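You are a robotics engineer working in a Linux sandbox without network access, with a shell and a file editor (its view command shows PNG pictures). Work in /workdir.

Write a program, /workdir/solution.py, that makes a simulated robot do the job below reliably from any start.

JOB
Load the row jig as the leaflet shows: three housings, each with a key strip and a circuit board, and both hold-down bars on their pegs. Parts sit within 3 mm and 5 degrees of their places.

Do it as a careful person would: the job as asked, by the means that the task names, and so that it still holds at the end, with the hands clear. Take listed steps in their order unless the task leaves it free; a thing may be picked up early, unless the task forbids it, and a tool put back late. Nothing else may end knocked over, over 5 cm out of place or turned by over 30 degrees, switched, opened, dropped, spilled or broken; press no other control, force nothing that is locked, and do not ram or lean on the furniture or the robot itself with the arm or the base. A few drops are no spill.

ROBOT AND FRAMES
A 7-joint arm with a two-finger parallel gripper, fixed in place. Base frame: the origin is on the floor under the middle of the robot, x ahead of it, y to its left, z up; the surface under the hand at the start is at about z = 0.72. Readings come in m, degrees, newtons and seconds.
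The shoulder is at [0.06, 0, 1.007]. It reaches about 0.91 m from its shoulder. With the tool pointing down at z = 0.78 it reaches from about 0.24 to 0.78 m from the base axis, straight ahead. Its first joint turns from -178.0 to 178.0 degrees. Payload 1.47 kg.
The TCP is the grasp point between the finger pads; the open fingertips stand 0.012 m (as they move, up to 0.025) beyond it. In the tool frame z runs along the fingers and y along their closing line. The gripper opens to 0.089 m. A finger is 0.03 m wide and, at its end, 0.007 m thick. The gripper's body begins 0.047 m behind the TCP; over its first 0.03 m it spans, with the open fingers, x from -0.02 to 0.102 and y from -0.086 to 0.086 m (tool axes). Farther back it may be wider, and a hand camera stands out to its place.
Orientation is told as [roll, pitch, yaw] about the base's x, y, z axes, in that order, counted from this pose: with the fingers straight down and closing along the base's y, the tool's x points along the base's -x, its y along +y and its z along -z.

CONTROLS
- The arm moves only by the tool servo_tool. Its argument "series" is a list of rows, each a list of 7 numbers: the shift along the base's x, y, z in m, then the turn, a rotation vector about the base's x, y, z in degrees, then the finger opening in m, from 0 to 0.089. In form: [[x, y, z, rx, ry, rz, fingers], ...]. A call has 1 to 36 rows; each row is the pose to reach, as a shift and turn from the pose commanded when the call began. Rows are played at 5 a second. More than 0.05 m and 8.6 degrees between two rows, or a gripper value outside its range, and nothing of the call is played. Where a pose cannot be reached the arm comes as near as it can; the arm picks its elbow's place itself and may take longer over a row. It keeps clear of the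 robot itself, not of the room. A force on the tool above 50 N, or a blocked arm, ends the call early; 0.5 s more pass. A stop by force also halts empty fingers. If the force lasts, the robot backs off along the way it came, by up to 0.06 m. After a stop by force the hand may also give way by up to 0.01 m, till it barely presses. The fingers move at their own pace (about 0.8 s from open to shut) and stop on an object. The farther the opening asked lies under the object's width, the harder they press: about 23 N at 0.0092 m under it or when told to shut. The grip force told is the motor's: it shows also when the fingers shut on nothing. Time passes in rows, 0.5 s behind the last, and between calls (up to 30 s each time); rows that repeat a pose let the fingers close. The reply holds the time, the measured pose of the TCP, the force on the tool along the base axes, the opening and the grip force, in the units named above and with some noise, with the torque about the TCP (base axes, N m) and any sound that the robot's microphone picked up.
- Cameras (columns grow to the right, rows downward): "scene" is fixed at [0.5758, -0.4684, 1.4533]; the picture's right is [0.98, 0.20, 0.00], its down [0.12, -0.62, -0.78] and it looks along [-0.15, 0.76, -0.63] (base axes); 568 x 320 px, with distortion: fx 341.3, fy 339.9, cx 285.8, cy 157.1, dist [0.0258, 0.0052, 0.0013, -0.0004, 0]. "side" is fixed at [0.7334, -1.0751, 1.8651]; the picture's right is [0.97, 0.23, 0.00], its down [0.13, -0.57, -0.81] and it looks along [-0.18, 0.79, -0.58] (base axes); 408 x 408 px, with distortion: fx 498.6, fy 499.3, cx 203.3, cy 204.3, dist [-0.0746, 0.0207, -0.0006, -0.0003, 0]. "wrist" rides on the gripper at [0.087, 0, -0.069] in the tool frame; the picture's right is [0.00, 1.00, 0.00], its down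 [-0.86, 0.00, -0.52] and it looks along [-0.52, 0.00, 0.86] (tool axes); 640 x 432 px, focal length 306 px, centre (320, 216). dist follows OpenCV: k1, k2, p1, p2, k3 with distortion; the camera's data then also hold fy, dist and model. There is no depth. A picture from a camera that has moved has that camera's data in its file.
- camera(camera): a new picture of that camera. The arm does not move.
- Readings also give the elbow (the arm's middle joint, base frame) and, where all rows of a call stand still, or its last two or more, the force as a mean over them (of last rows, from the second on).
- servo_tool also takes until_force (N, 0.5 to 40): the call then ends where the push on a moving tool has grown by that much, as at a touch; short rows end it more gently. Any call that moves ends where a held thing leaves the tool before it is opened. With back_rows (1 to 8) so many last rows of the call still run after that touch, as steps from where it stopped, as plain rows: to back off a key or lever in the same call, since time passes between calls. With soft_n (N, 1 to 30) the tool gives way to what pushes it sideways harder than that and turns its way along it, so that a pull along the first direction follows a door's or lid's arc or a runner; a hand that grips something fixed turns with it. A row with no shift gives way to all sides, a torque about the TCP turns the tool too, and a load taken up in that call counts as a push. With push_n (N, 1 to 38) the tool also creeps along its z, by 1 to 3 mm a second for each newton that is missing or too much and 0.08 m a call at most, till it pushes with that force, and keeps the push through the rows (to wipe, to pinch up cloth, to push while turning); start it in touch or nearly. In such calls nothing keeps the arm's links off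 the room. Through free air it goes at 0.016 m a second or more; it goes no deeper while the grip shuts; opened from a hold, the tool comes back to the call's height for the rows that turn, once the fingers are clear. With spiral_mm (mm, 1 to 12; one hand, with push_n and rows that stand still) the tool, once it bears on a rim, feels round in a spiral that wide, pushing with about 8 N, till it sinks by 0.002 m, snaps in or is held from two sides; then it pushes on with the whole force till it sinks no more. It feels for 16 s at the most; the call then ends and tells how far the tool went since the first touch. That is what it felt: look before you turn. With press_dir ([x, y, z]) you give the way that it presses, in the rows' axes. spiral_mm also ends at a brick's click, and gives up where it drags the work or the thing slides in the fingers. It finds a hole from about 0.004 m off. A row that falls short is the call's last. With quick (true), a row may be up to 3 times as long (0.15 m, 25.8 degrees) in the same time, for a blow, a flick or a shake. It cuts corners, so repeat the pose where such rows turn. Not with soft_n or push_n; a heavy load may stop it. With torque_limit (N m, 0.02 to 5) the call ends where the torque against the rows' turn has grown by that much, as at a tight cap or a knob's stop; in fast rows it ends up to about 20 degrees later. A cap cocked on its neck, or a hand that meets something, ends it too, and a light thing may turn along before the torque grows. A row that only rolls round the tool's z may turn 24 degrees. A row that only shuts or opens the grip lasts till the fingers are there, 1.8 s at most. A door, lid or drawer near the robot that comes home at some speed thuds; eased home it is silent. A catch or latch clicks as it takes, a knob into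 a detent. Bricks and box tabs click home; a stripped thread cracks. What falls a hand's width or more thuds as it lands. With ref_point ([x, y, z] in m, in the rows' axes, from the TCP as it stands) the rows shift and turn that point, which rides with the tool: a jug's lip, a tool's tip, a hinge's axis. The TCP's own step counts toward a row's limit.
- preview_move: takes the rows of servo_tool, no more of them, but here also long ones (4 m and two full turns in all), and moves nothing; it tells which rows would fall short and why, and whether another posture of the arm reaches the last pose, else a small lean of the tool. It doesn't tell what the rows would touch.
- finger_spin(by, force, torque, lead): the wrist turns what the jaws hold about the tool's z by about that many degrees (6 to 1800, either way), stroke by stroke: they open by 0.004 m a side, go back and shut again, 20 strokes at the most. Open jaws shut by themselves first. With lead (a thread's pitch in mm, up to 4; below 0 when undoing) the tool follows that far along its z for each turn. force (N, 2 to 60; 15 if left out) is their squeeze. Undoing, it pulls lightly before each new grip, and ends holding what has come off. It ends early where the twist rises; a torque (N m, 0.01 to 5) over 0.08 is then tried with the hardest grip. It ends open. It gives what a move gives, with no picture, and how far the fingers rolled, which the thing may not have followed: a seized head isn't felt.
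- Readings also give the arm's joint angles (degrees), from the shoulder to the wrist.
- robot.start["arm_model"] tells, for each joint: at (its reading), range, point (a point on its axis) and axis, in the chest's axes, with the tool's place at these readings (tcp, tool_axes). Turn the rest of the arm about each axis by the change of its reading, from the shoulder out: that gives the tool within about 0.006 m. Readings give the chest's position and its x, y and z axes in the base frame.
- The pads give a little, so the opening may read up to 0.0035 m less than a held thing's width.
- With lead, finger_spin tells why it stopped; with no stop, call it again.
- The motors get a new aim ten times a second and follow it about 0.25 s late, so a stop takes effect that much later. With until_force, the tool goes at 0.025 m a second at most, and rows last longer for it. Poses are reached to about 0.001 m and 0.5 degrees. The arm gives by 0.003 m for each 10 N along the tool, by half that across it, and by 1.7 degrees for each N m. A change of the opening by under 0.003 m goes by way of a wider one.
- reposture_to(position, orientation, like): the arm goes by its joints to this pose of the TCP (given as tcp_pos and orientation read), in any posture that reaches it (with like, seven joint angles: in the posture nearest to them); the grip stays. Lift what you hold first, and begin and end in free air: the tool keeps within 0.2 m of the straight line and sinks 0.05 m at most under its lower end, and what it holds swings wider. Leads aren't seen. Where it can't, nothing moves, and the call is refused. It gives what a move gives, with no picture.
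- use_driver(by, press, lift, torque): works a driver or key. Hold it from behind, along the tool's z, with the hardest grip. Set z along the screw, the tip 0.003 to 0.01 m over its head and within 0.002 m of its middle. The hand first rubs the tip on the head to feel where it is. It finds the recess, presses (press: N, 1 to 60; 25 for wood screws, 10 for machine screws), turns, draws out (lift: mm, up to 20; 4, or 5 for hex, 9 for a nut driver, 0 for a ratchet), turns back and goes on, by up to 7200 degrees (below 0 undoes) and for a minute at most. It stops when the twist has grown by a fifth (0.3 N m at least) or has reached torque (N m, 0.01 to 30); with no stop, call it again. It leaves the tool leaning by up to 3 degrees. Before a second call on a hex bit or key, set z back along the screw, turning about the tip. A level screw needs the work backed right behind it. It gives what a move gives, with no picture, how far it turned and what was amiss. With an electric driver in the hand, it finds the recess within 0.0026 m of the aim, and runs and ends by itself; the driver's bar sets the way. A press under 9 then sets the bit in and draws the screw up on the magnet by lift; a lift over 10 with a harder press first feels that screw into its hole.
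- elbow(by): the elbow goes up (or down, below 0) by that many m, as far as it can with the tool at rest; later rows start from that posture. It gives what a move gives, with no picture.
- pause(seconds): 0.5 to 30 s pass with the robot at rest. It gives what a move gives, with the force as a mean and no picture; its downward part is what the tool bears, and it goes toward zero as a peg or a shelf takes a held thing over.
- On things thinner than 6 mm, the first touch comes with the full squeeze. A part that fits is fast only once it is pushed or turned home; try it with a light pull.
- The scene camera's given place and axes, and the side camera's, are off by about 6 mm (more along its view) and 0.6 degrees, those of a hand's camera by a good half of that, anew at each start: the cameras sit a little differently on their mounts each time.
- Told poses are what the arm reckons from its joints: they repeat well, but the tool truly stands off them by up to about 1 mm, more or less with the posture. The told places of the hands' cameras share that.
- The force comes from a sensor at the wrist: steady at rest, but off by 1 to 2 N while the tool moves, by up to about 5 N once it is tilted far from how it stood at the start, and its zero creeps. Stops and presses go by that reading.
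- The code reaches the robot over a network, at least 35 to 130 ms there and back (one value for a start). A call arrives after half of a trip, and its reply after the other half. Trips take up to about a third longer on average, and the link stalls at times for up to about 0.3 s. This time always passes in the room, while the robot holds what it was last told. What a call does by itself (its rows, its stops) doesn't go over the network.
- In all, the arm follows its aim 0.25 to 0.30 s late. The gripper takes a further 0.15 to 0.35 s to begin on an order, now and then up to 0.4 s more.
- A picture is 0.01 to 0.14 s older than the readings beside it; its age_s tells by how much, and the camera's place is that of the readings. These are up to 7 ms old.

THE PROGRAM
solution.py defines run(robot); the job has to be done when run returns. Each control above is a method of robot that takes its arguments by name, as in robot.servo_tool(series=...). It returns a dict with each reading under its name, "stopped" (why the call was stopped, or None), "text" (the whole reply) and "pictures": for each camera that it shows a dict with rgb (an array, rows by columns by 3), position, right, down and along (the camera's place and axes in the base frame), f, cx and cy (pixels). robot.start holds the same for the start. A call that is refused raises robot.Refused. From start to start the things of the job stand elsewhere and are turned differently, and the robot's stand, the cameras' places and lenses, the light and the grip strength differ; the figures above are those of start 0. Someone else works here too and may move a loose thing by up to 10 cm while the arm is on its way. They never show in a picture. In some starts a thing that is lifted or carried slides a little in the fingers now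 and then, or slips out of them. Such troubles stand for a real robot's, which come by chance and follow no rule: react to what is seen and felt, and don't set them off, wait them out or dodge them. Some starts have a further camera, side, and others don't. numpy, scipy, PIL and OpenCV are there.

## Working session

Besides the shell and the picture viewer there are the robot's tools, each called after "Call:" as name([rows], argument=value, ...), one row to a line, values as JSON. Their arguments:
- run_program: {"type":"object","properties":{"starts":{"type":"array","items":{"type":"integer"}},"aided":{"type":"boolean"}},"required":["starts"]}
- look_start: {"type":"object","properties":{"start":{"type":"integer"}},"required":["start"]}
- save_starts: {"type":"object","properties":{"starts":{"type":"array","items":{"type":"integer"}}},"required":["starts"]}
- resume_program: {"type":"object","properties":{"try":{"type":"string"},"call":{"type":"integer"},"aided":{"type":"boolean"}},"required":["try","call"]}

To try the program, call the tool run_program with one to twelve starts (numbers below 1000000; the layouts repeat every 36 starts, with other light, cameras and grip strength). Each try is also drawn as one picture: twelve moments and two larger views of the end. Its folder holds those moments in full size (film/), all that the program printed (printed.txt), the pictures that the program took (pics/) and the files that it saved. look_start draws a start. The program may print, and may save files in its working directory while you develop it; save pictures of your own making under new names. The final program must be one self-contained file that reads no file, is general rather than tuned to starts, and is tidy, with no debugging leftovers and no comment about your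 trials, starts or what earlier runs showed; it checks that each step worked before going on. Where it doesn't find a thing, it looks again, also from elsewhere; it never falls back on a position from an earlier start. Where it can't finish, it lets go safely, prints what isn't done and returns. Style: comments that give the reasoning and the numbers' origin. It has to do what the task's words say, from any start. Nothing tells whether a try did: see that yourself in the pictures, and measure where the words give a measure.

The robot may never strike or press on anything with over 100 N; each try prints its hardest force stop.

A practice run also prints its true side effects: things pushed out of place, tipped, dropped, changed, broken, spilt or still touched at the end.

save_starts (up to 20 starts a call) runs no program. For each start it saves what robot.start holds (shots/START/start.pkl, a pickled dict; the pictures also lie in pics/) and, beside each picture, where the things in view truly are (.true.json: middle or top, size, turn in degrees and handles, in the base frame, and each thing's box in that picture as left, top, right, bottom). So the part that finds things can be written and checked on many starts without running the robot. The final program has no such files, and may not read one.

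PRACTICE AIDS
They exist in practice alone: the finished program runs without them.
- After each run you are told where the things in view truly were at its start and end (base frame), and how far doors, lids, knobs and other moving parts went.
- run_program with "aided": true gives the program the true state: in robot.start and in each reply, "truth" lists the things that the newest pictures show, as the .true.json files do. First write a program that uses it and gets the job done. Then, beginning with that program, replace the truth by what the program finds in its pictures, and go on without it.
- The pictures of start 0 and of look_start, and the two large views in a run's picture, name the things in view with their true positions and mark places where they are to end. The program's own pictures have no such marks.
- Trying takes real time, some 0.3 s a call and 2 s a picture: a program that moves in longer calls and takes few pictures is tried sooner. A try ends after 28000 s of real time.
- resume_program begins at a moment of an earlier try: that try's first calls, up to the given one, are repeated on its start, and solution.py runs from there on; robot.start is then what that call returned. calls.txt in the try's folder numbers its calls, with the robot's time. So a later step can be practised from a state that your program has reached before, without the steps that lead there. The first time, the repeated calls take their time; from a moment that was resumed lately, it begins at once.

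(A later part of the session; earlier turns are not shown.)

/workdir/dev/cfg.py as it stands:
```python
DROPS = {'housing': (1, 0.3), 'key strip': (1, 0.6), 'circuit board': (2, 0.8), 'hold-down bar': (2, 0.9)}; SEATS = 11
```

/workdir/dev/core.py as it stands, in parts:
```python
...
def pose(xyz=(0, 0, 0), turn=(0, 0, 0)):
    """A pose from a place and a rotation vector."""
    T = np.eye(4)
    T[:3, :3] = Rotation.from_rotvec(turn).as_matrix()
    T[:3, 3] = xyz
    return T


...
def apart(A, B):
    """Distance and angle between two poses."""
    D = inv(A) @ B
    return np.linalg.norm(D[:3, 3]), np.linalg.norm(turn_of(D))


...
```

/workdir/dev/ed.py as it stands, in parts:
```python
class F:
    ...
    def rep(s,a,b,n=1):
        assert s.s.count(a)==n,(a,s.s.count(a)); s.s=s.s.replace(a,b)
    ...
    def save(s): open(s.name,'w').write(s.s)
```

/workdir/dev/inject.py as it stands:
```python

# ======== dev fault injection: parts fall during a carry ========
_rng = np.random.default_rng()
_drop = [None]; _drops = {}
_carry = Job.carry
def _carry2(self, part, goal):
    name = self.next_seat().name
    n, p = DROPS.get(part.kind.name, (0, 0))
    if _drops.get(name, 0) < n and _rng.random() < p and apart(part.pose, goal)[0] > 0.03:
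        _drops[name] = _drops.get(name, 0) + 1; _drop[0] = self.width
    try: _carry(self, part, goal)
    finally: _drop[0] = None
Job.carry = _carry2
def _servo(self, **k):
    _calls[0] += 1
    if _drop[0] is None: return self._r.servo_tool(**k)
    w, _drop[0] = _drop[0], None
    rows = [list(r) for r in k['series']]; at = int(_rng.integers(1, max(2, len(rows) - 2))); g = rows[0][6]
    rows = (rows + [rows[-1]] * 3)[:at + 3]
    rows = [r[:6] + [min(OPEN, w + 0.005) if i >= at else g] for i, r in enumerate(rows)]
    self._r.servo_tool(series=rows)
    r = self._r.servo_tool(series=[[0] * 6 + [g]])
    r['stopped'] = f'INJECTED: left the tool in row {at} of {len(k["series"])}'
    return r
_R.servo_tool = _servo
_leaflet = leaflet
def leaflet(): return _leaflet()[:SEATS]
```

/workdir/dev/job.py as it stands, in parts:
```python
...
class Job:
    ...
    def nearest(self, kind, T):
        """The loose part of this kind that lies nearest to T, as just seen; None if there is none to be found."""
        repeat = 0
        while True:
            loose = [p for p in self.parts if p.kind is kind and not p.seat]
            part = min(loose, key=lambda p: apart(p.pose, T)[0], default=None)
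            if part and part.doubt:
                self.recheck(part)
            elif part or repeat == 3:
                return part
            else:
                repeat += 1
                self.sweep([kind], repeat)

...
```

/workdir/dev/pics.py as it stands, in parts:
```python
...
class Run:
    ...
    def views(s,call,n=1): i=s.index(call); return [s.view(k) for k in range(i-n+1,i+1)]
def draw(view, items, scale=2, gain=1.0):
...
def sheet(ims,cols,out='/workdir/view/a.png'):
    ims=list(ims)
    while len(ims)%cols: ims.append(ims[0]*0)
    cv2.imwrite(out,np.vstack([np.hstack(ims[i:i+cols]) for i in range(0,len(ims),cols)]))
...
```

Call:
resume_program(try="067_start22", call=36)

```text
start 22: the program ran to its end; ended at 924 s after 479 calls; force stops 0; side effects: none; picture: runs/068_start22/film.png
truly, at the start (base frame, m): control panel housing middle [0.316, 0.298, 0.735], turned 86.0 degrees; rubber key strip middle [0.529, -0.278, 0.735], turned -92.0 degrees; display circuit board middle [0.317, -0.27, 0.738], turned -93.0 degrees; control panel housing middle [0.44, 0.297, 0.735], turned -91.0 degrees; rubber key strip middle [0.562, -0.281, 0.735], turned -93.0 degrees; display circuit board middle [0.395, -0.273, 0.738], turned -91.0 degrees; control panel housing middle [0.554, 0.295, 0.735], turned 98.0 degrees; rubber key strip middle [0.596, -0.284, 0.735], turned -92.0 degrees; display circuit board middle [0.473, -0.276, 0.738], turned -93.0 degrees; hold-down bar middle [0.413, -0.399, 0.735], turned -91.0 degrees; hold-down bar middle [0.415, -0.528, 0.735], turned -79.0 degrees; leaflet middle [0.731, -0.012, 0.853], turned -90.0 degrees; foam parts rest middle [0.444, -0.276, 0.727], turned -92.0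 degrees
truly, at the end (base frame, m): control panel housing middle [0.431, -0.02, 0.745], turned -90.0 degrees; rubber key strip middle [0.363, -0.019, 0.737], turned -90.0 degrees; display circuit board middle [0.344, -0.019, 0.747], turned -89.0 degrees; control panel housing middle [0.343, -0.019, 0.745], turned -90.0 degrees; rubber key strip middle [0.451, -0.02, 0.737], turned -90.0 degrees; display circuit board middle [0.433, -0.02, 0.747], turned -90.0 degrees; control panel housing middle [0.52, -0.02, 0.745], turned -90.0 degrees; rubber key strip middle [0.541, -0.02, 0.737], turned -90.0 degrees; display circuit board middle [0.522, -0.02, 0.747], turned -90.0 degrees; hold-down bar middle [0.429, 0.074, 0.765], turned -90.0 degrees; hold-down bar middle [0.429, -0.114, 0.765], turned -90.0 degrees; leaflet middle [0.731, -0.012, 0.853], turned -90.0 degrees; foam parts rest middle [0.444, -0.276, 0.727], turned -92.0 degrees
truly, parts that move: mailer left inner wall turns from 90 (shut) to 0 (open) degrees: 0 at the start, 0 to 0 on the way, 0 at the end; mailer left wall top turns from 90 (shut) to 0 (open) degrees: 0 at the start, 0 to 0 on the way, 0 at the end
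['[479] PRINT The jig is loaded.\n']
```

Call:
resume_program(try="067_start34", call=323)

```text
start 34: the program ran to its end; ended at 995 s after 271 calls; force stops 0; side effects: none; picture: runs/069_start34/film.png
truly, at the start (base frame, m): control panel housing middle [0.014, 0.572, 0.735], turned -36.0 degrees; rubber key strip middle [0.569, 0.315, 0.735], turned -44.0 degrees; display circuit board middle [0.42, 0.164, 0.738], turned -46.0 degrees; control panel housing middle [0.101, 0.655, 0.735], turned -49.0 degrees; rubber key strip middle [0.594, 0.337, 0.735], turned -46.0 degrees; display circuit board middle [0.475, 0.219, 0.738], turned -44.0 degrees; control panel housing middle [0.177, 0.75, 0.735], turned -39.0 degrees; rubber key strip middle [0.62, 0.359, 0.735], turned -45.0 degrees; display circuit board middle [0.53, 0.274, 0.738], turned -46.0 degrees; hold-down bar middle [0.59, 0.141, 0.735], turned -45.0 degrees; hold-down bar middle [0.705, 0.068, 0.735], turned -53.0 degrees; foam parts rest middle [0.511, 0.253, 0.727], turned -45.0 degrees
truly, at the end (base frame, m): control panel housing middle [0.382, 0.493, 0.745], turned -45.0 degrees; rubber key strip middle [0.271, 0.384, 0.737], turned -45.0 degrees; display circuit board middle [0.258, 0.371, 0.747], turned -45.0 degrees; control panel housing middle [0.256, 0.37, 0.745], turned -45.0 degrees; rubber key strip middle [0.334, 0.446, 0.737], turned -45.0 degrees; display circuit board middle [0.383, 0.495, 0.747], turned -46.0 degrees; control panel housing middle [0.319, 0.431, 0.745], turned -45.0 degrees; rubber key strip middle [0.397, 0.508, 0.737], turned -45.0 degrees; display circuit board middle [0.32, 0.432, 0.747], turned -45.0 degrees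; hold-down bar middle [0.252, 0.497, 0.765], turned -45.0 degrees; hold-down bar middle [0.384, 0.364, 0.765], turned -45.0 degrees; leaflet middle [0.532, 0.627, 0.853], turned -45.0 degrees; foam parts rest middle [0.511, 0.253, 0.727], turned -45.0 degrees
truly, parts that move: mailer left inner wall turns from 90 (shut) to 0 (open) degrees: 0 at the start, 0 to 0 on the way, 0 at the end; mailer left wall top turns from 90 (shut) to 0 (open) degrees: 0 at the start, 0 to 0 on the way, 0 at the end; mailer left outer wall turns from 90 (shut) to 0 (open) degrees: 0 at the start, 0 to 0 on the way, 0 at the end
['[271] PRINT The jig is loaded.\n']
```

Call:
resume_program(try="067_start29", call=506)

```text
start 29: the program ran to its end; ended at 1101 s after 171 calls; force stops 0; side effects: none; picture: runs/070_start29/film.png
truly, at the start (base frame, m): control panel housing middle [0.084, 0.584, 0.735], turned -41.0 degrees; rubber key strip middle [0.632, 0.313, 0.735], turned -47.0 degrees; display circuit board middle [0.477, 0.167, 0.738], turned -48.0 degrees; control panel housing middle [0.165, 0.653, 0.735], turned -47.0 degrees; rubber key strip middle [0.658, 0.334, 0.735], turned -48.0 degrees; display circuit board middle [0.534, 0.22, 0.738], turned -46.0 degrees; control panel housing middle [0.318, 0.796, 0.735], turned 29.0 degrees; rubber key strip middle [0.684, 0.355, 0.735], turned -47.0 degrees; display circuit board middle [0.591, 0.273, 0.738], turned -48.0 degrees; hold-down bar middle [0.685, 0.136, 0.735], turned -29.0 degrees; hold-down bar middle [0.797, 0.072, 0.735], turned -42.0 degrees
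truly, at the end (base frame, m): control panel housing middle [0.327, 0.37, 0.745], turned -45.0 degrees; rubber key strip middle [0.342, 0.385, 0.737], turned -45.0 degrees; display circuit board middle [0.329, 0.373, 0.747], turned -45.0 degrees; control panel housing middle [0.389, 0.432, 0.745], turned -45.0 degrees; rubber key strip middle [0.403, 0.447, 0.737], turned -45.0 degrees; display circuit board middle [0.451, 0.495, 0.747], turned -45.0 degrees; control panel housing middle [0.451, 0.494, 0.745], turned -45.0 degrees; rubber key strip middle [0.465, 0.509, 0.737], turned -45.0 degrees; display circuit board middle [0.389, 0.434, 0.747], turned -45.0 degrees; hold-down bar middle [0.322, 0.497, 0.765], turned 135.0 degrees; hold-down bar middle [0.455, 0.365, 0.765], turned -45.0 degrees; leaflet middle [0.609, 0.619, 0.853], turned -45.0 degrees
truly, parts that move: mailer left inner wall turns from 90 (shut) to 0 (open) degrees: 0 at the start, 0 to 0 on the way, 0 at the end; mailer left wall top turns from 90 (shut) to 0 (open) degrees: 0 at the start, 0 to 0 on the way, 0 at the end
['[171] PRINT The jig is loaded.\n']
```

```bash
cd /workdir/dev; for f in core arm job; do cp $f.py ${f}_v12.py; done; for r in 068_start22 069_start34 070_start29; do echo == $r; grep -E "PRINT|TURN|turned|grip|scan|sweep|LOST|STOP" ../runs/$r/log.txt | head -24 | cut -c1-170; done
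```

```text
== 068_start22
[7]   scan housing cpu 5.7 ['(-314.0 -50.6 7.6 -21.7 0.0 178.8)', '(-316.5 9.9 -0.6 0.8 -0.2 -1.2)', '(-313.8 122.7 -1.0 1.7 0.3 -171.8)']
[15]   grip (-316.5 9.9 -0.6 0.8 -0.2 -1.2) (0, 0, 3)   0.0 0.0 21.6 0.0 -0.0 -0.0 short 8.0 stretch 0.624
[19]     STOP stopped in row 2: the force on the tool changed by as much as was aske F [-0.1, -0.7, 0.7] g 0.0816 J [32.3, 22.1, 5.6, 126.0, -5.3, 31.8, -46.8]
[19] PRINT front housing: the hand does not get to it
[26]   scan housing cpu 9.7 ['(-314.0 122.7 -0.7 1.4 0.3 -171.7)', '(-314.3 -50.7 7.8 -21.8 0.1 178.8)', '(-316.6 9.8 -0.3 0.7 -0.2 -1.1)']
[32]   grip (-316.6 9.8 -0.3 0.7 -0.2 -1.1) (0, 0, 3)   0.0 1.6 24.6 -5.0 -0.0 -0.0 short 8.0 stretch 0.652
[36]     STOP stopped in row 5: the force on the tool changed by as much as was aske F [-0.2, 0.1, 0.1] g 0.0816 J [33.0, 25.3, 3.9, 121.8, 1.1, 36.5, -53.0]
[36] PRINT front housing: the fingers meet something
[43]   scan housing cpu 8.3 ['(-314.5 -58.8 0.5 0.4 -0.1 179.2)', '(-316.7 10.8 0.1 0.6 -0.1 -0.7)', '(-313.9 122.7 -0.7 1.5 0.0 -171.7)']
[49]   grip (-316.7 10.8 0.1 0.6 -0.1 -0.7) (25, 0, 3)   25.0 0.0 21.6 0.0 -0.0 -0.0 short 8.0 stretch 0.602
[53]     STOP stopped in row 5: the force on the tool changed by as much as was aske F [-0.6, -0.4, 0.7] g 0.082 J [32.5, 21.8, 2.8, 129.1, -3.2, 28.9, -51.0]
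[53] PRINT front housing: the fingers meet something
[60]   scan housing cpu 10.9 ['(-314.6 -58.8 0.3 0.5 -0.1 179.2)', '(-316.7 10.8 -0.0 0.5 -0.1 -0.7)', '(-313.9 122.6 -0.7 1.5 0.1 -171.7)']
[66]   grip (-316.7 10.8 -0.0 0.5 -0.1 -0.7) (25, 0, 3)   25.0 1.6 24.6 -5.0 -0.0 -0.0 short 8.0 stretch 0.631
[78]     STOP stopped in row 10: the force on the tool changed by as much as was ask F [3.9, 0.7, 1.5] g 0.0588 J [9.4, -4.4, -19.0, 160.6, -4.7, 28.7, -95.1]
[78] PRINT front housing: it slipped out of the fingers
[79]     STOP stopped in row 2: the held thing left the tool; the commanded pose is  F [0.7, -1.8, 3.3] g 0.0576 J [9.0, -10.0, -19.0, 160.2, -6.9, 34.2, -93.3]
[92]   grip (-314.6 -58.8 0.3 0.5 -0.1 179.2) (0, 0, 3)   0.0 0.0 21.6 0.0 -0.0 180.0 short 0.0 stretch 0.547
[106]     STOP stopped in row 7: the force on the tool changed by as much as was aske F [0.1, -0.2, -1.1] g 0.0692 J [10.8, 7.4, -13.3, 149.5, 4.9, 23.3, 83.3]
[117]   grip (-313.9 122.6 -0.7 1.5 0.1 -171.7) (0, 0, 3)   0.0 0.0 21.6 0.0 -0.0 180.0 short 0.0 stretch 0.779
[134]     STOP stopped in row 9: the force on the tool changed by as much as was aske F [-0.1, 0.0, -0.2] g 0.0692 J [17.3, 21.3, -18.8, 131.8, 14.5, 27.4, 77.1]
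[151]   grip (257.6 98.0 10.5 -0.4 0.3 -1.7) (0, 0, 1.5)   0.0 0.0 26.5 0.0 -0.0 180.0 short 0.0 stretch 0.726
[179]   grip (261.0 131.3 10.4 -1.5 0.0 -2.8) (0, 0, 1.5)   0.0 0.0 26.5 0.0 -0.0 180.0 short 0.0 stretch 0.780
[183]     STOP stopped in row 7: the force on the tool changed by as much as was aske F [-0.4, -0.1, 0.9] g 0.0248 J [-34.3, 37.6, 5.9, 100.4, -5.8, 43.7, 67.5]
== 069_start34
[7]   scan key strip cpu 3.8 ['(157.7 78.4 21.2 -9.3 12.8 1.2)']
[13]   grip (157.7 78.4 21.2 -9.3 12.8 1.2) (15, 0, 1.5)   15.0 0.0 26.5 0.0 -0.0 -0.0 short 0.0 stretch 0.844
[57]   grip (261.2 -118.0 17.1 -0.5 -0.6 -0.8) (0, 0, -7)   0.0 0.0 14.0 0.0 -0.0 180.0 short 0.0 stretch 0.494
[92]   grip (261.1 37.8 16.5 0.8 -0.1 -0.5) (0, 0, -7)   0.0 0.0 14.0 0.0 -0.0 -0.0 short 0.0 stretch 0.716
[138]   grip (261.1 -40.1 16.8 -0.5 -0.0 1.2) (0, 0, -7)   0.0 0.0 14.0 0.0 -0.0 -0.0 short 0.0 stretch 0.609
[176]   grip (397.1 -14.0 0.0 -0.2 0.1 90.1) (0, 0, 11.5)   0.0 0.0 36.5 0.0 -0.0 180.0 short 0.0 stretch 0.728
[182] PRINT left hold-down bar: the fingers did not close on it
[189]   scan hold-down bar cpu 10.2 ['(448.8 -66.7 -0.1 0.2 0.1 89.2)', '(530.2 15.4 -0.4 0.5 -0.1 82.5)']
[195]   grip (448.8 -66.7 -0.1 0.2 0.1 89.2) (0, 0, 11.5)   0.0 0.0 36.5 0.0 -0.0 180.0 short 0.0 stretch 0.706
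[231]     STOP stopped in row 12: the force on the tool changed by as much as was ask F [1.5, 0.6, -1.7] g 0.0179 J [59.5, 26.5, 9.9, 113.8, -7.7, 39.6, 27.2]
[241]   grip (530.2 15.4 -0.4 0.5 -0.1 82.5) (0, 0, 11.5)   0.0 0.0 36.5 0.0 -0.0 180.0 short 0.0 stretch 0.883
[271] PRINT The jig is loaded.
== 070_start29
[6]   scan hold-down bar cpu 8.1 ['(542.9 33.9 0.1 0.2 -0.0 93.5)', '(150.8 -2.0 28.7 161.2 -2.6 90.8)']
[12]   grip (150.8 -2.0 28.7 161.2 -2.6 90.8) (44, 0, 5)  (15, 180) 50.8 6.1 -12.8 160.0 18.9 173.3 short 4.7 stretch 0.913
[18]   TURN from 162 to 156 g 0.0189
[19]     STOP stopped in row 25: the held thing left the tool; the commanded pose is F [-0.4, 0.7, -0.1] g 0.0024 J [48.0, 16.8, 9.6, 127.0, -39.1, 32.2, -88.6]
[19] PRINT left hold-down bar: it slipped out of the fingers
[26]   scan hold-down bar cpu 7.6 ['(542.9 33.9 0.1 0.2 -0.0 93.5)', '(48.6 -32.2 38.0 -84.8 0.6 19.9)']
[26]   inspect bo0.4:0.95/2.6 LOST
[38]   grip (48.6 -32.2 38.0 -84.8 0.6 19.9) (0, 0, 28) L (20, 110) 0.0 -19.9 29.8 -0.0 84.9 -90.0 short 0.0 stretch 0.706
[44]   TURN from -85 to -35 g 0.0181
[50]     turned (-315.0 -2.3 0.1 -0.0 0.2 43.0) [64.9, 42.3, 14.7, 118.9, -6.0, -29.2, -9.9]
[50]   grip (0.1 0.4 30.4 4.1 4.4 1.4) (49.5, -4, 1) L  49.5 -4.0 25.7 0.0 -0.0 -90.0 short 0.0 stretch 0.680
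[53] PRINT middle circuit board: it is not where it was
[60]   scan circuit board cpu 4.2 ['(0.1 0.7 28.4 -3.2 0.5 1.6)']
[69]   grip (0.1 0.7 28.4 -3.2 0.5 1.6) (49.5, -4, 1) L  49.5 -4.0 25.7 0.0 -0.0 -90.0 short 0.0 stretch 0.734
[116]   grip (-314.7 -3.5 0.5 -0.0 0.0 43.1) (0, 0, 11.5)   0.0 0.0 36.5 0.0 -0.0 180.0 short 0.0 stretch 0.901
[139]   grip (542.9 33.9 0.1 0.2 -0.0 93.5) (0, 0, 11.5)   -8.6 0.0 40.1 0.0 20.0 180.0 short 0.0 stretch 0.928
[171] PRINT The jig is loaded.
```

```bash
cd /workdir/dev; python3 - <<'E'
from ed import F
f=F('job.py')
f.rep('''            part = min(loose, key=lambda p: apart(p.pose, T)[0], default=None)
''','''            # Of two that lie together, the upper one has to go first.
            part = min(loose, key=lambda p: apart(p.pose, T)[0] - 5 * p.pose[2, 3], default=None)
''')
f.save()
E
awk 'length>120' core.py arm.py job.py; ./mk.sh trace.py cfg.py inject.py
```

```text
1568 ../solution.py
```

Call:
run_program(starts=[3,7,16,19,25,27,31,35])

```text
start 3: the program ran to its end; ended at 835 s after 531 calls; force stops 0; side effects: none; picture: runs/071_start3/film.png
truly, at the start (base frame, m): control panel housing middle [0.078, 0.494, 0.735], turned -40.0 degrees; rubber key strip middle [0.624, 0.243, 0.735], turned -45.0 degrees; display circuit board middle [0.472, 0.094, 0.738], turned -47.0 degrees; control panel housing middle [0.166, 0.579, 0.735], turned -52.0 degrees; rubber key strip middle [0.649, 0.265, 0.735], turned -46.0 degrees; display circuit board middle [0.528, 0.149, 0.738], turned -44.0 degrees; control panel housing middle [0.256, 0.654, 0.735], turned -45.0 degrees; rubber key strip middle [0.675, 0.287, 0.735], turned -45.0 degrees; display circuit board middle [0.584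, 0.203, 0.738], turned -46.0 degrees; hold-down bar middle [0.647, 0.111, 0.735], turned -44.0 degrees; hold-down bar middle [0.699, 0.09, 0.735], turned -42.0 degrees; leaflet middle [0.576, 0.593, 0.853], turned -46.0 degrees; foam parts rest middle [0.564, 0.182, 0.727], turned -46.0 degrees
truly, at the end (base frame, m): control panel housing middle [0.327, 0.299, 0.745], turned -45.0 degrees; rubber key strip middle [0.342, 0.314, 0.737], turned -45.0 degrees; display circuit board middle [0.453, 0.427, 0.747], turned -45.0 degrees; control panel housing middle [0.39, 0.362, 0.745], turned -45.0 degrees; rubber key strip middle [0.404, 0.377, 0.737], turned -45.0 degrees; display circuit board middle [0.328, 0.3, 0.747], turned -44.0 degrees; control panel housing middle [0.453, 0.424, 0.745], turned -45.0 degrees; rubber key strip middle [0.468, 0.438, 0.737], turned -45.0 degrees; display circuit board middle [0.39, 0.364, 0.747], turned -44.0 degrees; hold-down bar middle [0.323, 0.427, 0.765], turned -45.0 degrees; hold-down bar middle [0.455, 0.294, 0.765], turned -45.0 degrees; leaflet middle [0.576, 0.593, 0.853], turned -46.0 degrees; foam parts rest middle [0.564, 0.182, 0.727], turned -46.0 degrees
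truly, parts that move: mailer left inner wall turns from 90 (shut) to 0 (open) degrees: 0 at the start, 0 to 0 on the way, 0 at the end
['[521] PRINT The jig is loaded.\n']

start 7: the program ran to its end; ended at 1342 s after 824 calls; force stops 0; side effects: none; picture: runs/071_start7/film.png
truly, at the start (base frame, m): control panel housing middle [0.065, 0.426, 0.735], turned -40.0 degrees; rubber key strip middle [0.64, 0.173, 0.735], turned -44.0 degrees; display circuit board middle [0.49, 0.022, 0.738], turned -46.0 degrees; control panel housing middle [0.155, 0.516, 0.735], turned -44.0 degrees; rubber key strip middle [0.665, 0.195, 0.735], turned -46.0 degrees; display circuit board middle [0.546, 0.077, 0.738], turned -44.0 degrees; control panel housing middle [0.27, 0.577, 0.735], turned 121.0 degrees; rubber key strip middle [0.69, 0.218, 0.735], turned -45.0 degrees; display circuit board middle [0.601, 0.133, 0.738], turned -46.0 degrees; hold-down bar middle [0.666, 0.029, 0.735], turned -44.0 degrees; hold-down bar middle [0.741, -0.016, 0.735], turned 125.0 degrees; foam parts rest middle [0.581, 0.112, 0.727], turned -45.0 degrees
truly, at the end (base frame, m): control panel housing middle [0.326, 0.228, 0.745], turned -45.0 degrees; rubber key strip middle [0.341, 0.244, 0.737], turned -45.0 degrees; display circuit board middle [0.326, 0.231, 0.747], turned -44.0 degrees; control panel housing middle [0.452, 0.353, 0.745], turned -45.0 degrees; rubber key strip middle [0.404, 0.307, 0.737], turned -45.0 degrees; display circuit board middle [0.452, 0.357, 0.747], turned -45.0 degrees; control panel housing middle [0.39, 0.291, 0.745], turned -45.0 degrees; rubber key strip middle [0.468, 0.368, 0.737], turned -45.0 degrees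; display circuit board middle [0.39, 0.294, 0.747], turned -45.0 degrees; hold-down bar middle [0.323, 0.357, 0.765], turned -45.0 degrees; hold-down bar middle [0.455, 0.224, 0.765], turned 135.0 degrees; leaflet middle [0.6, 0.501, 0.853], turned -45.0 degrees; foam parts rest middle [0.581, 0.112, 0.727], turned -45.0 degrees
truly, parts that move: mailer left inner wall turns from 90 (shut) to 0 (open) degrees: 0 at the start, 0 to 0 on the way, 0 at the end; mailer left wall top turns from 90 (shut) to 0 (open) degrees: 0 at the start, 0 to 0 on the way, 0 at the end
['[811] PRINT The jig is loaded.\n']

start 16: the program ran to its end; ended at 1248 s after 724 calls; force stops 0; side effects: none; picture: runs/071_start16/film.png
truly, at the start (base frame, m): control panel housing middle [0.01, 0.509, 0.735], turned -35.0 degrees; rubber key strip middle [0.569, 0.244, 0.735], turned -44.0 degrees; display circuit board middle [0.42, 0.093, 0.738], turned -46.0 degrees; control panel housing middle [0.115, 0.585, 0.735], turned -46.0 degrees; rubber key strip middle [0.594, 0.266, 0.735], turned -46.0 degrees; display circuit board middle [0.475, 0.148, 0.738], turned -44.0 degrees; control panel housing middle [0.168, 0.682, 0.735], turned -42.0 degrees; rubber key strip middle [0.619, 0.288, 0.735], turned -45.0 degrees; display circuit board middle [0.53, 0.203, 0.738], turned -46.0 degrees; hold-down bar middle [0.58, 0.095, 0.735], turned -46.0 degrees; hold-down bar middle [0.648, -0.006, 0.735], turned 162.0 degrees; foam parts rest middle [0.511, 0.182, 0.727], turned -45.0 degrees
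truly, at the end (base frame, m): control panel housing middle [0.319, 0.361, 0.745], turned -45.0 degrees; rubber key strip middle [0.271, 0.313, 0.737], turned -45.0 degrees; display circuit board middle [0.257, 0.3, 0.747], turned -45.0 degrees; control panel housing middle [0.256, 0.298, 0.745], turned -45.0 degrees; rubber key strip middle [0.334, 0.376, 0.737], turned -45.0 degrees; display circuit board middle [0.382, 0.424, 0.747], turned -45.0 degrees; control panel housing middle [0.381, 0.423, 0.745], turned -45.0 degrees; rubber key strip middle [0.396, 0.437, 0.737], turned -45.0 degrees; display circuit board middle [0.32, 0.363, 0.747], turned -45.0 degrees; hold-down bar middle [0.441, 0.239, 0.731], turned -45.0 degrees; hold-down bar middle [0.648, -0.006, 0.735], turned 162.0 degrees; foam parts rest middle [0.512, 0.181, 0.727], turned -45.0 degrees; leaflet middle [0.501, 0.598, 0.853], turned -45.0 degrees; leaflet middle [0.922, 0.193, 0.853], turned -45.0 degrees
truly, parts that move: mailer left inner wall turns from 90 (shut) to 0 (open) degrees: 0 at the start, 0 to 0 on the way, 0 at the end
['[716] PRINT Not in place: left hold-down bar, right hold-down bar.\n']

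start 19: the program ran to its end; ended at 863 s after 549 calls; force stops 0; side effects: none; picture: runs/071_start19/film.png
truly, at the start (base frame, m): control panel housing middle [0.0, 0.513, 0.735], turned -43.0 degrees; rubber key strip middle [0.562, 0.247, 0.735], turned -46.0 degrees; display circuit board middle [0.408, 0.101, 0.738], turned -48.0 degrees; control panel housing middle [0.11, 0.586, 0.735], turned -48.0 degrees; rubber key strip middle [0.588, 0.269, 0.735], turned -47.0 degrees; display circuit board middle [0.465, 0.154, 0.738], turned -46.0 degrees; control panel housing middle [0.172, 0.691, 0.735], turned -45.0 degrees; rubber key strip middle [0.614, 0.29, 0.735], turned -46.0 degrees; display circuit board middle [0.522, 0.208, 0.738], turned -47.0 degrees; hold-down bar middle [0.578, 0.092, 0.735], turned -46.0 degrees; hold-down bar middle [0.657, 0.003, 0.735], turned 157.0 degrees; leaflet middle [0.528, 0.562, 0.853], turned -45.0 degrees
truly, at the end (base frame, m): control panel housing middle [0.318, 0.361, 0.745], turned -45.0 degrees; rubber key strip middle [0.271, 0.312, 0.737], turned -45.0 degrees; display circuit board middle [0.257, 0.298, 0.747], turned -45.0 degrees; control panel housing middle [0.257, 0.298, 0.745], turned -45.0 degrees; rubber key strip middle [0.333, 0.376, 0.737], turned -45.0 degrees; display circuit board middle [0.317, 0.363, 0.747], turned -45.0 degrees; control panel housing middle [0.381, 0.424, 0.745], turned -45.0 degrees; rubber key strip middle [0.396, 0.438, 0.737], turned -45.0 degrees; display circuit board middle [0.381, 0.425, 0.747], turned -45.0 degrees; hold-down bar middle [0.252, 0.426, 0.765], turned -45.0 degrees; hold-down bar middle [0.384, 0.294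, 0.765], turned 135.0 degrees; leaflet middle [0.528, 0.562, 0.853], turned -45.0 degrees; foam parts rest middle [0.502, 0.188, 0.727], turned -47.0 degrees
truly, parts that move: mailer left inner wall turns from 90 (shut) to 0 (open) degrees: 0 at the start, 0 to 0 on the way, 0 at the end; mailer left wall top turns from 90 (shut) to 0 (open) degrees: 0 at the start, 0 to 0 on the way, 0 at the end
['[540] PRINT The jig is loaded.\n']

start 25: the program ran to its end; ended at 1165 s after 754 calls; force stops 0; side effects: none; picture: runs/071_start25/film.png
truly, at the start (base frame, m): control panel housing middle [0.08, 0.436, 0.735], turned -40.0 degrees; rubber key strip middle [0.63, 0.172, 0.735], turned -46.0 degrees; display circuit board middle [0.477, 0.024, 0.738], turned -47.0 degrees; control panel housing middle [0.142, 0.517, 0.735], turned -45.0 degrees; rubber key strip middle [0.655, 0.194, 0.735], turned -47.0 degrees; display circuit board middle [0.534, 0.078, 0.738], turned -45.0 degrees; control panel housing middle [0.273, 0.598, 0.735], turned -44.0 degrees; rubber key strip middle [0.681, 0.215, 0.735], turned -46.0 degrees; display circuit board middle [0.59, 0.132, 0.738], turned -47.0 degrees; hold-down bar middle [0.683, 0.042, 0.735], turned -45.0 degrees; hold-down bar middle [0.736, -0.026, 0.735], turned 155.0 degrees; foam parts rest middle [0.57, 0.112, 0.727], turned -46.0 degrees
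truly, at the end (base frame, m): control panel housing middle [0.327, 0.229, 0.745], turned -45.0 degrees; rubber key strip middle [0.341, 0.243, 0.737], turned -45.0 degrees; display circuit board middle [0.328, 0.231, 0.747], turned -45.0 degrees; control panel housing middle [0.452, 0.354, 0.745], turned -45.0 degrees; rubber key strip middle [0.404, 0.306, 0.737], turned -45.0 degrees; display circuit board middle [0.451, 0.356, 0.747], turned -45.0 degrees; control panel housing middle [0.389, 0.291, 0.745], turned -45.0 degrees; rubber key strip middle [0.466, 0.369, 0.737], turned -45.0 degrees; display circuit board middle [0.391, 0.293, 0.747], turned -45.0 degrees; hold-down bar middle [0.323, 0.356, 0.765], turned -45.0 degrees; hold-down bar middle [0.455, 0.223, 0.765], turned 135.0 degrees; leaflet middle [0.601, 0.492, 0.853], turned -45.0 degrees; foam parts rest middle [0.569, 0.112, 0.727], turned -46.0 degrees
truly, parts that move: mailer left inner wall turns from 90 (shut) to 0 (open) degrees: 0 at the start, 0 to 0 on the way, 0 at the end; mailer left wall top turns from 90 (shut) to 0 (open) degrees: 0 at the start, 0 to 0 on the way, 0 at the end
['[742] PRINT The jig is loaded.\n']

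start 27: the program ran to its end; ended at 1071 s after 630 calls; force stops 0; side effects: none; picture: runs/071_start27/film.png
truly, at the start (base frame, m): control panel housing middle [0.078, 0.496, 0.735], turned -40.0 degrees; rubber key strip middle [0.632, 0.235, 0.735], turned -47.0 degrees; display circuit board middle [0.475, 0.092, 0.738], turned -49.0 degrees; control panel housing middle [0.173, 0.605, 0.735], turned -44.0 degrees; rubber key strip middle [0.659, 0.256, 0.735], turned -49.0 degrees; display circuit board middle [0.533, 0.144, 0.738], turned -47.0 degrees; control panel housing middle [0.279, 0.654, 0.737], turned -53.0 degrees; rubber key strip middle [0.685, 0.276, 0.735], turned -48.0 degrees; display circuit board middle [0.591, 0.196, 0.738], turned -49.0 degrees; hold-down bar middle [0.652, 0.097, 0.735], turned -45.0 degrees; hold-down bar middle [0.745, 0.041, 0.735], turned -51.0 degrees; foam parts rest middle [0.571, 0.176, 0.727], turned -48.0 degrees; key carton middle [0.778, -0.135, 0.728], turned 43.0 degrees
truly, at the end (base frame, m): control panel housing middle [0.327, 0.298, 0.745], turned -45.0 degrees; rubber key strip middle [0.341, 0.313, 0.737], turned -45.0 degrees; display circuit board middle [0.327, 0.299, 0.747], turned -45.0 degrees; control panel housing middle [0.452, 0.424, 0.745], turned -45.0 degrees; rubber key strip middle [0.404, 0.377, 0.737], turned -45.0 degrees; display circuit board middle [0.452, 0.426, 0.747], turned -46.0 degrees; control panel housing middle [0.389, 0.362, 0.745], turned -45.0 degrees; rubber key strip middle [0.466, 0.439, 0.737], turned -45.0 degrees; display circuit board middle [0.389, 0.364, 0.747], turned -44.0 degrees; hold-down bar middle [0.322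, 0.427, 0.765], turned -45.0 degrees; hold-down bar middle [0.455, 0.295, 0.765], turned -45.0 degrees; leaflet middle [0.6, 0.572, 0.853], turned -45.0 degrees; foam parts rest middle [0.571, 0.176, 0.727], turned -48.0 degrees
truly, parts that move: mailer left inner wall turns from 90 (shut) to 0 (open) degrees: 0 at the start, 0 to 0 on the way, 0 at the end
['[619] PRINT The jig is loaded.\n']

start 31: the program ran to its end; ended at 880 s after 559 calls; force stops 0; side effects: none; picture: runs/071_start31/film.png
truly, at the start (base frame, m): control panel housing middle [0.071, 0.506, 0.735], turned -57.0 degrees; rubber key strip middle [0.635, 0.24, 0.735], turned -44.0 degrees; display circuit board middle [0.487, 0.088, 0.738], turned -46.0 degrees; control panel housing middle [0.168, 0.585, 0.735], turned -45.0 degrees; rubber key strip middle [0.66, 0.263, 0.735], turned -45.0 degrees; display circuit board middle [0.542, 0.144, 0.738], turned -43.0 degrees; control panel housing middle [0.23, 0.678, 0.735], turned -48.0 degrees; rubber key strip middle [0.685, 0.285, 0.735], turned -44.0 degrees; display circuit board middle [0.597, 0.199, 0.738], turned -45.0 degrees; hold-down bar middle [0.647, 0.07, 0.735], turned -51.0 degrees; hold-down bar middle [0.751, 0.028, 0.735], turned -42.0 degrees
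truly, at the end (base frame, m): control panel housing middle [0.39, 0.361, 0.745], turned -45.0 degrees; rubber key strip middle [0.342, 0.313, 0.737], turned -45.0 degrees; display circuit board middle [0.329, 0.301, 0.747], turned -45.0 degrees; control panel housing middle [0.327, 0.298, 0.745], turned -45.0 degrees; rubber key strip middle [0.405, 0.376, 0.737], turned -45.0 degrees; display circuit board middle [0.455, 0.425, 0.747], turned -45.0 degrees; control panel housing middle [0.453, 0.423, 0.745], turned -45.0 degrees; rubber key strip middle [0.468, 0.438, 0.737], turned -45.0 degrees; display circuit board middle [0.391, 0.362, 0.747], turned -44.0 degrees; hold-down bar middle [0.323, 0.427, 0.765], turned -45.0 degrees; hold-down bar middle [0.455, 0.294, 0.765], turned -45.0 degrees; leaflet middle [0.552, 0.597, 0.853], turned -42.0 degrees; foam parts rest middle [0.577, 0.178, 0.727], turned -45.0 degrees
truly, parts that move: mailer left inner wall turns from 90 (shut) to 0 (open) degrees: 0 at the start, 0 to 0 on the way, 0 at the end; mailer left wall top turns from 90 (shut) to 0 (open) degrees: 0 at the start, 0 to 0 on the way, 0 at the end
['[549] PRINT The jig is loaded.\n']

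start 35: the program ran to its end; ended at 1576 s after 1058 calls; force stops 0; side effects: none; picture: runs/071_start35/film.png
truly, at the start (base frame, m): control panel housing middle [0.048, 0.485, 0.735], turned -44.0 degrees; rubber key strip middle [0.606, 0.188, 0.735], turned -41.0 degrees; display circuit board middle [0.466, 0.028, 0.738], turned -42.0 degrees; control panel housing middle [0.129, 0.55, 0.735], turned -46.0 degrees; rubber key strip middle [0.629, 0.212, 0.735], turned -42.0 degrees; display circuit board middle [0.518, 0.086, 0.738], turned -40.0 degrees; control panel housing middle [0.187, 0.638, 0.735], turned -46.0 degrees; rubber key strip middle [0.653, 0.236, 0.735], turned -41.0 degrees; display circuit board middle [0.569, 0.145, 0.738], turned -42.0 degrees; hold-down bar middle [0.689, -0.03, 0.735], turned 145.0 degrees; hold-down bar middle [0.66, 0.04, 0.735], turned -44.0 degrees; foam parts rest middle [0.551, 0.123, 0.727], turned -41.0 degrees; leaflet middle [0.56, 0.537, 0.853], turned -45.0 degrees
truly, at the end (base frame, m): control panel housing middle [0.355, 0.325, 0.745], turned -45.0 degrees; rubber key strip middle [0.307, 0.279, 0.737], turned -46.0 degrees; display circuit board middle [0.418, 0.389, 0.747], turned -45.0 degrees; control panel housing middle [0.293, 0.264, 0.745], turned -45.0 degrees; rubber key strip middle [0.37, 0.34, 0.737], turned -45.0 degrees; display circuit board middle [0.294, 0.265, 0.747], turned -45.0 degrees; control panel housing middle [0.417, 0.388, 0.745], turned -45.0 degrees; rubber key strip middle [0.432, 0.403, 0.737], turned -45.0 degrees; display circuit board middle [0.356, 0.327, 0.747], turned -45.0 degrees; hold-down bar middle [0.42, 0.26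, 0.765], turned 135.0 degrees; hold-down bar middle [0.287, 0.391, 0.765], turned -45.0 degrees; leaflet middle [0.56, 0.537, 0.853], turned -45.0 degrees; foam parts rest middle [0.551, 0.123, 0.727], turned -41.0 degrees
truly, parts that move: mailer left inner wall turns from 90 (shut) to 0 (open) degrees: 0 at the start, 0 to 0 on the way, 0 at the end; mailer left wall top turns from 90 (shut) to 0 (open) degrees: 0 at the start, 0 to 0 on the way, 0 at the end
['[1048] PRINT The jig is loaded.\n']
```

```bash
cd /workdir/dev; for d in ../runs/071_start*; do echo "${d##*/} inj $(grep -c INJ $d/log.txt) mishaps $(grep -c PRINT $d/log.txt) $(tail -1 $d/log.txt)"; done; awk '/FILL left hold/{f=1} f' ../runs/071_start16/log.txt | grep -v "inspect\|elbow\|FILL\|recheck" | cut -c1-160 | head -70
```

```text
071_start16 inj 8 mishaps 23 [716] end t 1248.3 cpu 214
071_start19 inj 9 mishaps 10 [540] end t 863.1 cpu 56
071_start25 inj 12 mishaps 13 [742] end t 1164.8 cpu 70
071_start27 inj 11 mishaps 12 [619] end t 1070.8 cpu 98
071_start3 inj 10 mishaps 12 [521] end t 835.3 cpu 65
071_start31 inj 10 mishaps 13 [549] end t 879.5 cpu 65
071_start35 inj 10 mishaps 20 [1048] end t 1576.0 cpu 100
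071_start7 inj 13 mishaps 17 [811] end t 1342.0 cpu 125
[430]   grip (372.3 -3.7 0.3 0.3 -0.0 89.4) (0, 0, 11.5)   0.0 0.0 36.5 0.0 -0.0 180.0 short 0.0 stretch 0.698
[432]       fit 0.93 seen 0.73 (372.7 -3.7 0.4 0.2 0.1 89.4) d -0.0 -0.4 0.1 -0.0 0.1 0.0
[437]     watch True (372.7 -3.9 20.7 0.1 0.1 89.4) slide 0.0 0.0 -0.1 -0.0 -0.0 -0.2 g 0.0179 J3,7 [-16.5, -42.6]
[438]     STOP INJECTED: left the tool in row 5 of 18 F [1.0, 0.6, 0.0] g 0.0052 J [43.0, 10.0, -11.3, 131.9, 3.4, 38.4, -16.0]
[438] PRINT left hold-down bar: it slipped out of the fingers
[445]       fit 0.16 seen 2.25 (177.5 -1.1 61.1 -6.4 0.6 89.9) d -0.2 -3.3 -1.3 -6.6 0.5 -0.2
[445]   scan hold-down bar cpu 9.3 ['(491.8 -26.4 0.2 0.3 0.2 117.2)', '(262.4 0.5 9.4 -0.0 -1.4 90.1)']
[451]   grip (262.4 0.5 9.4 -0.0 -1.4 90.1) (0, 0, 11.5)   0.0 0.0 36.5 0.0 -0.0 180.0 short 0.0 stretch 0.610
[453]       fit 0.95 seen 0.73 (262.7 0.7 9.4 -0.0 -1.3 90.2) d 0.2 -0.3 0.0 -0.0 0.1 0.1
[458]     watch True (263.0 0.4 29.7 0.1 -1.2 90.2) slide 0.0 0.1 -0.1 -0.0 0.1 0.1 g 0.0179 J3,7 [-9.7, -28.7]
[459]     STOP INJECTED: left the tool in row 3 of 14 F [1.0, 0.5, 0.0] g 0.0052 J [43.5, 7.8, -2.9, 134.6, 1.0, 37.3, -4.9]
[459] PRINT left hold-down bar: it slipped out of the fingers
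[466]       fit 0.12 seen 2.41 (106.9 -21.0 59.7 -5.3 -3.5 89.2) d -20.9 -2.5 -3.1 -5.4 -3.3 -0.8
[466]   scan hold-down bar cpu 9.6 ['(491.8 -26.4 0.2 0.3 0.2 117.2)', '(167.2 -0.1 10.0 -99.8 -0.1 89.8)']
[472]   grip (167.2 -0.1 10.0 -99.8 -0.1 89.8) (140, 0, 5)  (15, 180) 140.0 -19.3 -0.1 -104.7 0.0 -180.0 short 5.0 stretch 0.791
[474]       fit 1.00 seen 0.47 (167.3 -0.1 10.0 -99.8 -0.1 89.9) d 0.0 0.0 -0.1 -0.0 -0.0 0.0
[476]     STOP stopped in row 4: the force on the tool changed by as much as was aske F [0.6, 0.3, 0.3] g 0.0283 J [26.5, 38.9, 9.0, 98.7, -0.8, 43.6, -10.6]
[476] PRINT left hold-down bar: the fingers meet something
[483]       fit 1.00 seen 1.75 (167.5 -0.2 10.7 -101.6 -0.0 89.8) d -0.1 -0.6 -0.3 -1.8 0.0 0.1
[483]   scan hold-down bar cpu 9.2 ['(491.8 -26.4 0.2 0.3 0.2 117.2)', '(167.5 -0.2 10.7 -101.8 0.0 89.8)']
[489]   grip (167.5 -0.2 10.7 -101.8 0.0 89.8) (-140, 0, 5)  (15, 180) -140.0 -19.1 -0.7 -106.7 0.0 -180.0 short 4.6 stretch 0.375
[491]       fit 1.00 seen 0.25 (167.5 -0.3 10.7 -101.8 -0.0 89.8) d -0.1 0.0 -0.0 -0.0 0.0 -0.0
[493]     STOP stopped in row 4: the force on the tool changed by as much as was aske F [1.4, 0.5, 1.5] g 0.0276 J [78.8, -0.4, -52.4, 159.6, 11.8, 22.7, -29.5]
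[493] PRINT left hold-down bar: the fingers meet something
[501]       fit 1.00 seen 1.74 (167.6 -0.1 10.8 -103.6 -0.1 89.8) d 0.2 -0.2 -0.1 -1.9 -0.0 -0.1
[501]   scan hold-down bar cpu 7.5 ['(491.8 -26.4 0.2 0.3 0.2 117.2)', '(167.6 -0.1 10.8 -103.6 -0.1 89.8)']
[507]   grip (167.6 -0.1 10.8 -103.6 -0.1 89.8) (-140, 0, 5)  (15, 180) -140.0 -18.9 -1.4 -108.6 0.0 -180.0 short 4.8 stretch 0.374
[509]       fit 1.00 seen 0.25 (167.6 -0.2 10.8 -103.6 -0.1 89.8) d -0.1 0.0 -0.0 -0.0 0.1 -0.0
[511]     STOP stopped in row 3: the force on the tool changed by as much as was aske F [0.9, -0.6, 3.0] g 0.0281 J [103.9, -1.2, -77.9, 159.7, 9.6, 22.4, -27.3
[511] PRINT left hold-down bar: the fingers meet something
[519]       fit 1.00 seen 1.75 (167.4 0.3 10.8 -103.1 0.1 89.8) d 0.5 -0.0 0.2 0.5 -0.1 0.2
[519]   scan hold-down bar cpu 9.8 ['(491.8 -26.4 0.2 0.3 0.2 117.2)', '(167.3 0.3 10.7 -102.1 0.1 89.8)']
[525]   grip (167.3 0.3 10.7 -102.1 0.1 89.8) (140, 0, 5)  (15, 180) 140.0 -19.1 -0.9 -107.1 0.0 -180.0 short 4.9 stretch 0.792
[527]       fit 1.00 seen 0.46 (167.5 -0.1 10.7 -102.1 0.1 89.9) d -0.3 0.0 -0.2 -0.0 -0.1 0.0
[529]     STOP stopped in row 3: the force on the tool changed by as much as was aske F [1.2, 0.6, 0.7] g 0.0276 J [26.2, 39.1, 9.4, 98.3, -1.6, 44.1, -10.2]
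[529] PRINT left hold-down bar: the fingers meet something
[536]       fit 1.00 seen 1.74 (167.4 -0.1 10.5 -101.5 0.1 89.8) d 0.0 0.2 0.2 0.5 0.1 -0.0
[536]   scan hold-down bar cpu 10.5 ['(491.8 -26.4 0.2 0.3 0.2 117.2)', '(167.1 -0.1 10.2 -99.2 -0.0 89.8)']
[542]   grip (167.1 -0.1 10.2 -99.2 -0.0 89.8) (140, 0, 5)  (15, 180) 140.0 -19.4 0.1 104.1 0.0 -0.0 short 4.8 stretch 0.791
[544]       fit 1.00 seen 0.25 (167.0 0.4 10.1 -99.2 -0.0 89.8) d 0.5 0.0 0.1 -0.0 -0.0 0.0
[546]     STOP stopped in row 4: the force on the tool changed by as much as was aske F [0.7, 1.0, 1.1] g 0.0283 J [34.8, 38.7, -0.5, 98.0, 7.4, 44.5, 164.2]
[546] PRINT left hold-down bar: the fingers meet something
[556]       fit 1.00 seen 1.84 (167.2 -0.2 10.2 -100.4 -0.0 89.9) d -0.6 -0.0 -0.3 -1.2 -0.0 -0.0
[556]   scan hold-down bar cpu 14.2 ['(491.8 -26.4 0.2 0.3 0.2 117.2)', '(167.2 -0.1 10.2 -100.5 -0.0 89.8)']
[562]   grip (167.2 -0.1 10.2 -100.5 -0.0 89.8) (-140, 0, 5)  (15, 180) -140.0 -19.2 -0.3 105.5 0.0 -0.0 short 5.0 stretch 0.375
[566]       fit 1.00 seen 0.47 (166.9 -0.6 10.1 -100.5 -0.0 89.8) d -0.5 0.0 0.4 -0.0 0.0 -0.0
[568]     STOP stopped in row 3: the force on the tool changed by as much as was aske F [0.1, 1.1, 1.8] g 0.0283 J [-61.2, -23.9, 94.7, 155.9, 54.9, 36.4, 119.8
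[568] PRINT left hold-down bar: the fingers meet something
[577]       fit 1.00 seen 1.85 (167.5 0.1 10.6 -102.5 0.0 89.8) d 0.7 -0.3 -0.7 -2.0 -0.0 0.0
[577]   scan hold-down bar cpu 15.2 ['(491.8 -26.4 0.2 0.3 0.2 117.2)', '(167.5 0.1 10.6 -102.4 0.0 89.8)']
[583]   grip (167.5 0.1 10.6 -102.4 0.0 89.8) (-140, 0, 5)  (15, 180) -140.0 -19.0 -1.0 -107.4 0.0 -180.0 short 4.7 stretch 0.375
[585]       fit 1.00 seen 0.25 (167.5 -0.3 10.6 -102.4 0.0 89.8) d -0.4 0.0 -0.0 -0.0 0.0 -0.0
[587]     STOP stopped in row 3: the force on the tool changed by as much as was aske F [1.0, 0.5, 1.0] g 0.0283 J [-8.0, -0.3, 34.7, 159.6, 12.7, 22.7, -30.0]
[587] PRINT left hold-down bar: the fingers meet something
[593]     swing J [-21.5, -23.3, 50.1, 121.2, -2.5, 67.3, 73.2]
[599]       fit 0.94 seen 1.74 (166.8 0.9 8.7 -101.2 -0.1 89.8) d 1.2 1.7 1.0 1.2 0.1 -0.1
[599]   scan hold-down bar cpu 9.1 ['(491.8 -26.4 0.2 0.3 0.2 117.2)', '(166.5 0.9 8.3 -98.2 -0.1 89.8)']
[605]   grip (166.5 0.9 8.3 -98.2 -0.1 89.8) (-44, 0, 5)  (15, 180) -44.0 -19.8 2.2 -98.2 0.0 -180.0 short 5.0 stretch 0.507
[607]       fit 1.00 seen 0.42 (166.9 -3.6 8.4 -98.2 -0.1 89.8) d -4.5 -0.0 -0.4 -0.0 -0.0 0.0
[608]     STOP stopped in row 2: the force on the tool changed by as much as was aske F [1.5, 0.4, 2.5] g 0.0273 J [43.4, 9.9, -10.9, 143.4, 4.3, 26.5, -15.8]
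[608] PRINT left hold-down bar: the hand does not get to it
[615]       fit 1.00 seen 1.77 (167.2 0.1 10.5 -101.3 0.1 89.8) d 3.7 -2.0 -0.6 -3.1 -0.0 0.2
[615]   scan hold-down bar cpu 6.4 ['(491.8 -26.4 0.2 0.3 0.2 117.2)', '(167.3 0.2 10.6 -102.0 0.1 89.8)']
[621]   grip (167.3 0.2 10.6 -102.0 0.1 89.8) (-140, 0, 5)  (15, 180) -140.0 -19.1 -0.8 107.0 0.0 -0.0 short 4.5 stretch 0.376
[623]       fit 1.00 seen 0.47 (167.3 -0.6 10.6 -102.0 0.1 89.8) d -0.7 0.0 -0.0 -0.0 0.0 -0.0
[625]     STOP stopped in row 4: the force on the tool changed by as much as was aske F [0.9, 1.6, 0.6] g 0.0283 J [41.2, -0.1, -14.7, 159.3, 12.0, 23.1, 150.8]
[625] PRINT left hold-down bar: the fingers meet something
[634]       fit 1.00 seen 1.85 (167.4 -0.1 10.2 -101.3 -0.1 89.8) d 0.5 0.4 -0.0 0.8 0.0 -0.2
[634]   scan hold-down bar cpu 14.1 ['(491.8 -26.4 0.2 0.3 0.2 117.2)', '(166.8 -0.0 9.7 -96.3 -0.0 89.8)']
[640]   grip (166.8 -0.0 9.7 -96.3 -0.0 89.8) (-44, 0, 5)  (15, 180) -40.5 -19.5 2.8 -96.2 1.1 -170.1 short 5.0 stretch 0.577
```

```bash
cd /workdir/dev; python3 - <<'E'
from pics import *
r=Run('071_start16')
ims=[]
for c in (462,464,466,474,491,607):
    v=r.views(c)[0]; im=draw(v,[],0.8,1.25); cv2.putText(im,str(c),(5,15),0,0.5,(0,255,255),1); ims.append(im)
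sheet(ims,3)
E
for s in 35 7; do echo == $s; grep -E "PRINT|TURN|RUB|LOST|LAY|DRAW|sweep" ../runs/071_start$s/log.txt | cut -c1-100; done
```

```text
== 35
[11] sweep False
[73] PRINT middle housing: it slipped out of the fingers
[277]   RUB -0.9 0.6 2.6 1.6 2.3 -0.9
[301] PRINT middle key strip: it slipped out of the fingers
[480]   RUB -1.7 0.3 5.6 2.1 -0.3 -0.4
[510] PRINT front circuit board: it slipped out of the fingers
[536] PRINT front circuit board: it slipped out of the fingers
[583] PRINT middle circuit board: it slipped out of the fingers
[679] PRINT middle circuit board: it slipped out of the fingers
[723] PRINT back circuit board: it slipped out of the fingers
[744] PRINT back circuit board: the fingers did not close on it
[762] PRINT back circuit board: the fingers meet something
[782] PRINT back circuit board: it slipped out of the fingers
[803] PRINT back circuit board: the fingers meet something
[824] PRINT back circuit board: it slipped out of the fingers
[846] PRINT back circuit board: the fingers meet something
[863] PRINT back circuit board: the fingers meet something
[916] PRINT left hold-down bar: it slipped out of the fingers
[936] PRINT right hold-down bar: it slipped out of the fingers
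[956]   TURN from -83 to -34 g 0.0179
[957] PRINT right hold-down bar: it slipped out of the fingers
[979] PRINT right hold-down bar: it slipped out of the fingers
[997]   TURN from -88 to -39 g 0.0179
[998] PRINT right hold-down bar: it slipped out of the fingers
[1048] PRINT The jig is loaded.
== 7
[14] sweep False
[72] PRINT middle housing: it slipped out of the fingers
[170] PRINT front key strip: it slipped out of the fingers
[224] PRINT middle key strip: it slipped out of the fingers
[272] PRINT back key strip: it slipped out of the fingers
[329] PRINT front circuit board: it slipped out of the fingers
[346] PRINT front circuit board: the fingers meet something
[395] PRINT middle circuit board: it slipped out of the fingers
[415] PRINT middle circuit board: the fingers did not close on it
[438] PRINT middle circuit board: it slipped out of the fingers
[491] PRINT back circuit board: it slipped out of the fingers
[512] PRINT back circuit board: it slipped out of the fingers
[586] PRINT left hold-down bar: it slipped out of the fingers
[608] PRINT left hold-down bar: it slipped out of the fingers
[626]   TURN from -86 to -80 g 0.01
[648]   TURN from -89 to -39 g 0.018
[695] PRINT right hold-down bar: it slipped out of the fingers
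[718] PRINT right hold-down bar: it slipped out of the fingers
[737] PRINT right hold-down bar: the fingers did not close on it
[760]   TURN from -177 to -172 g 0.016
[811] PRINT The jig is loaded.
```

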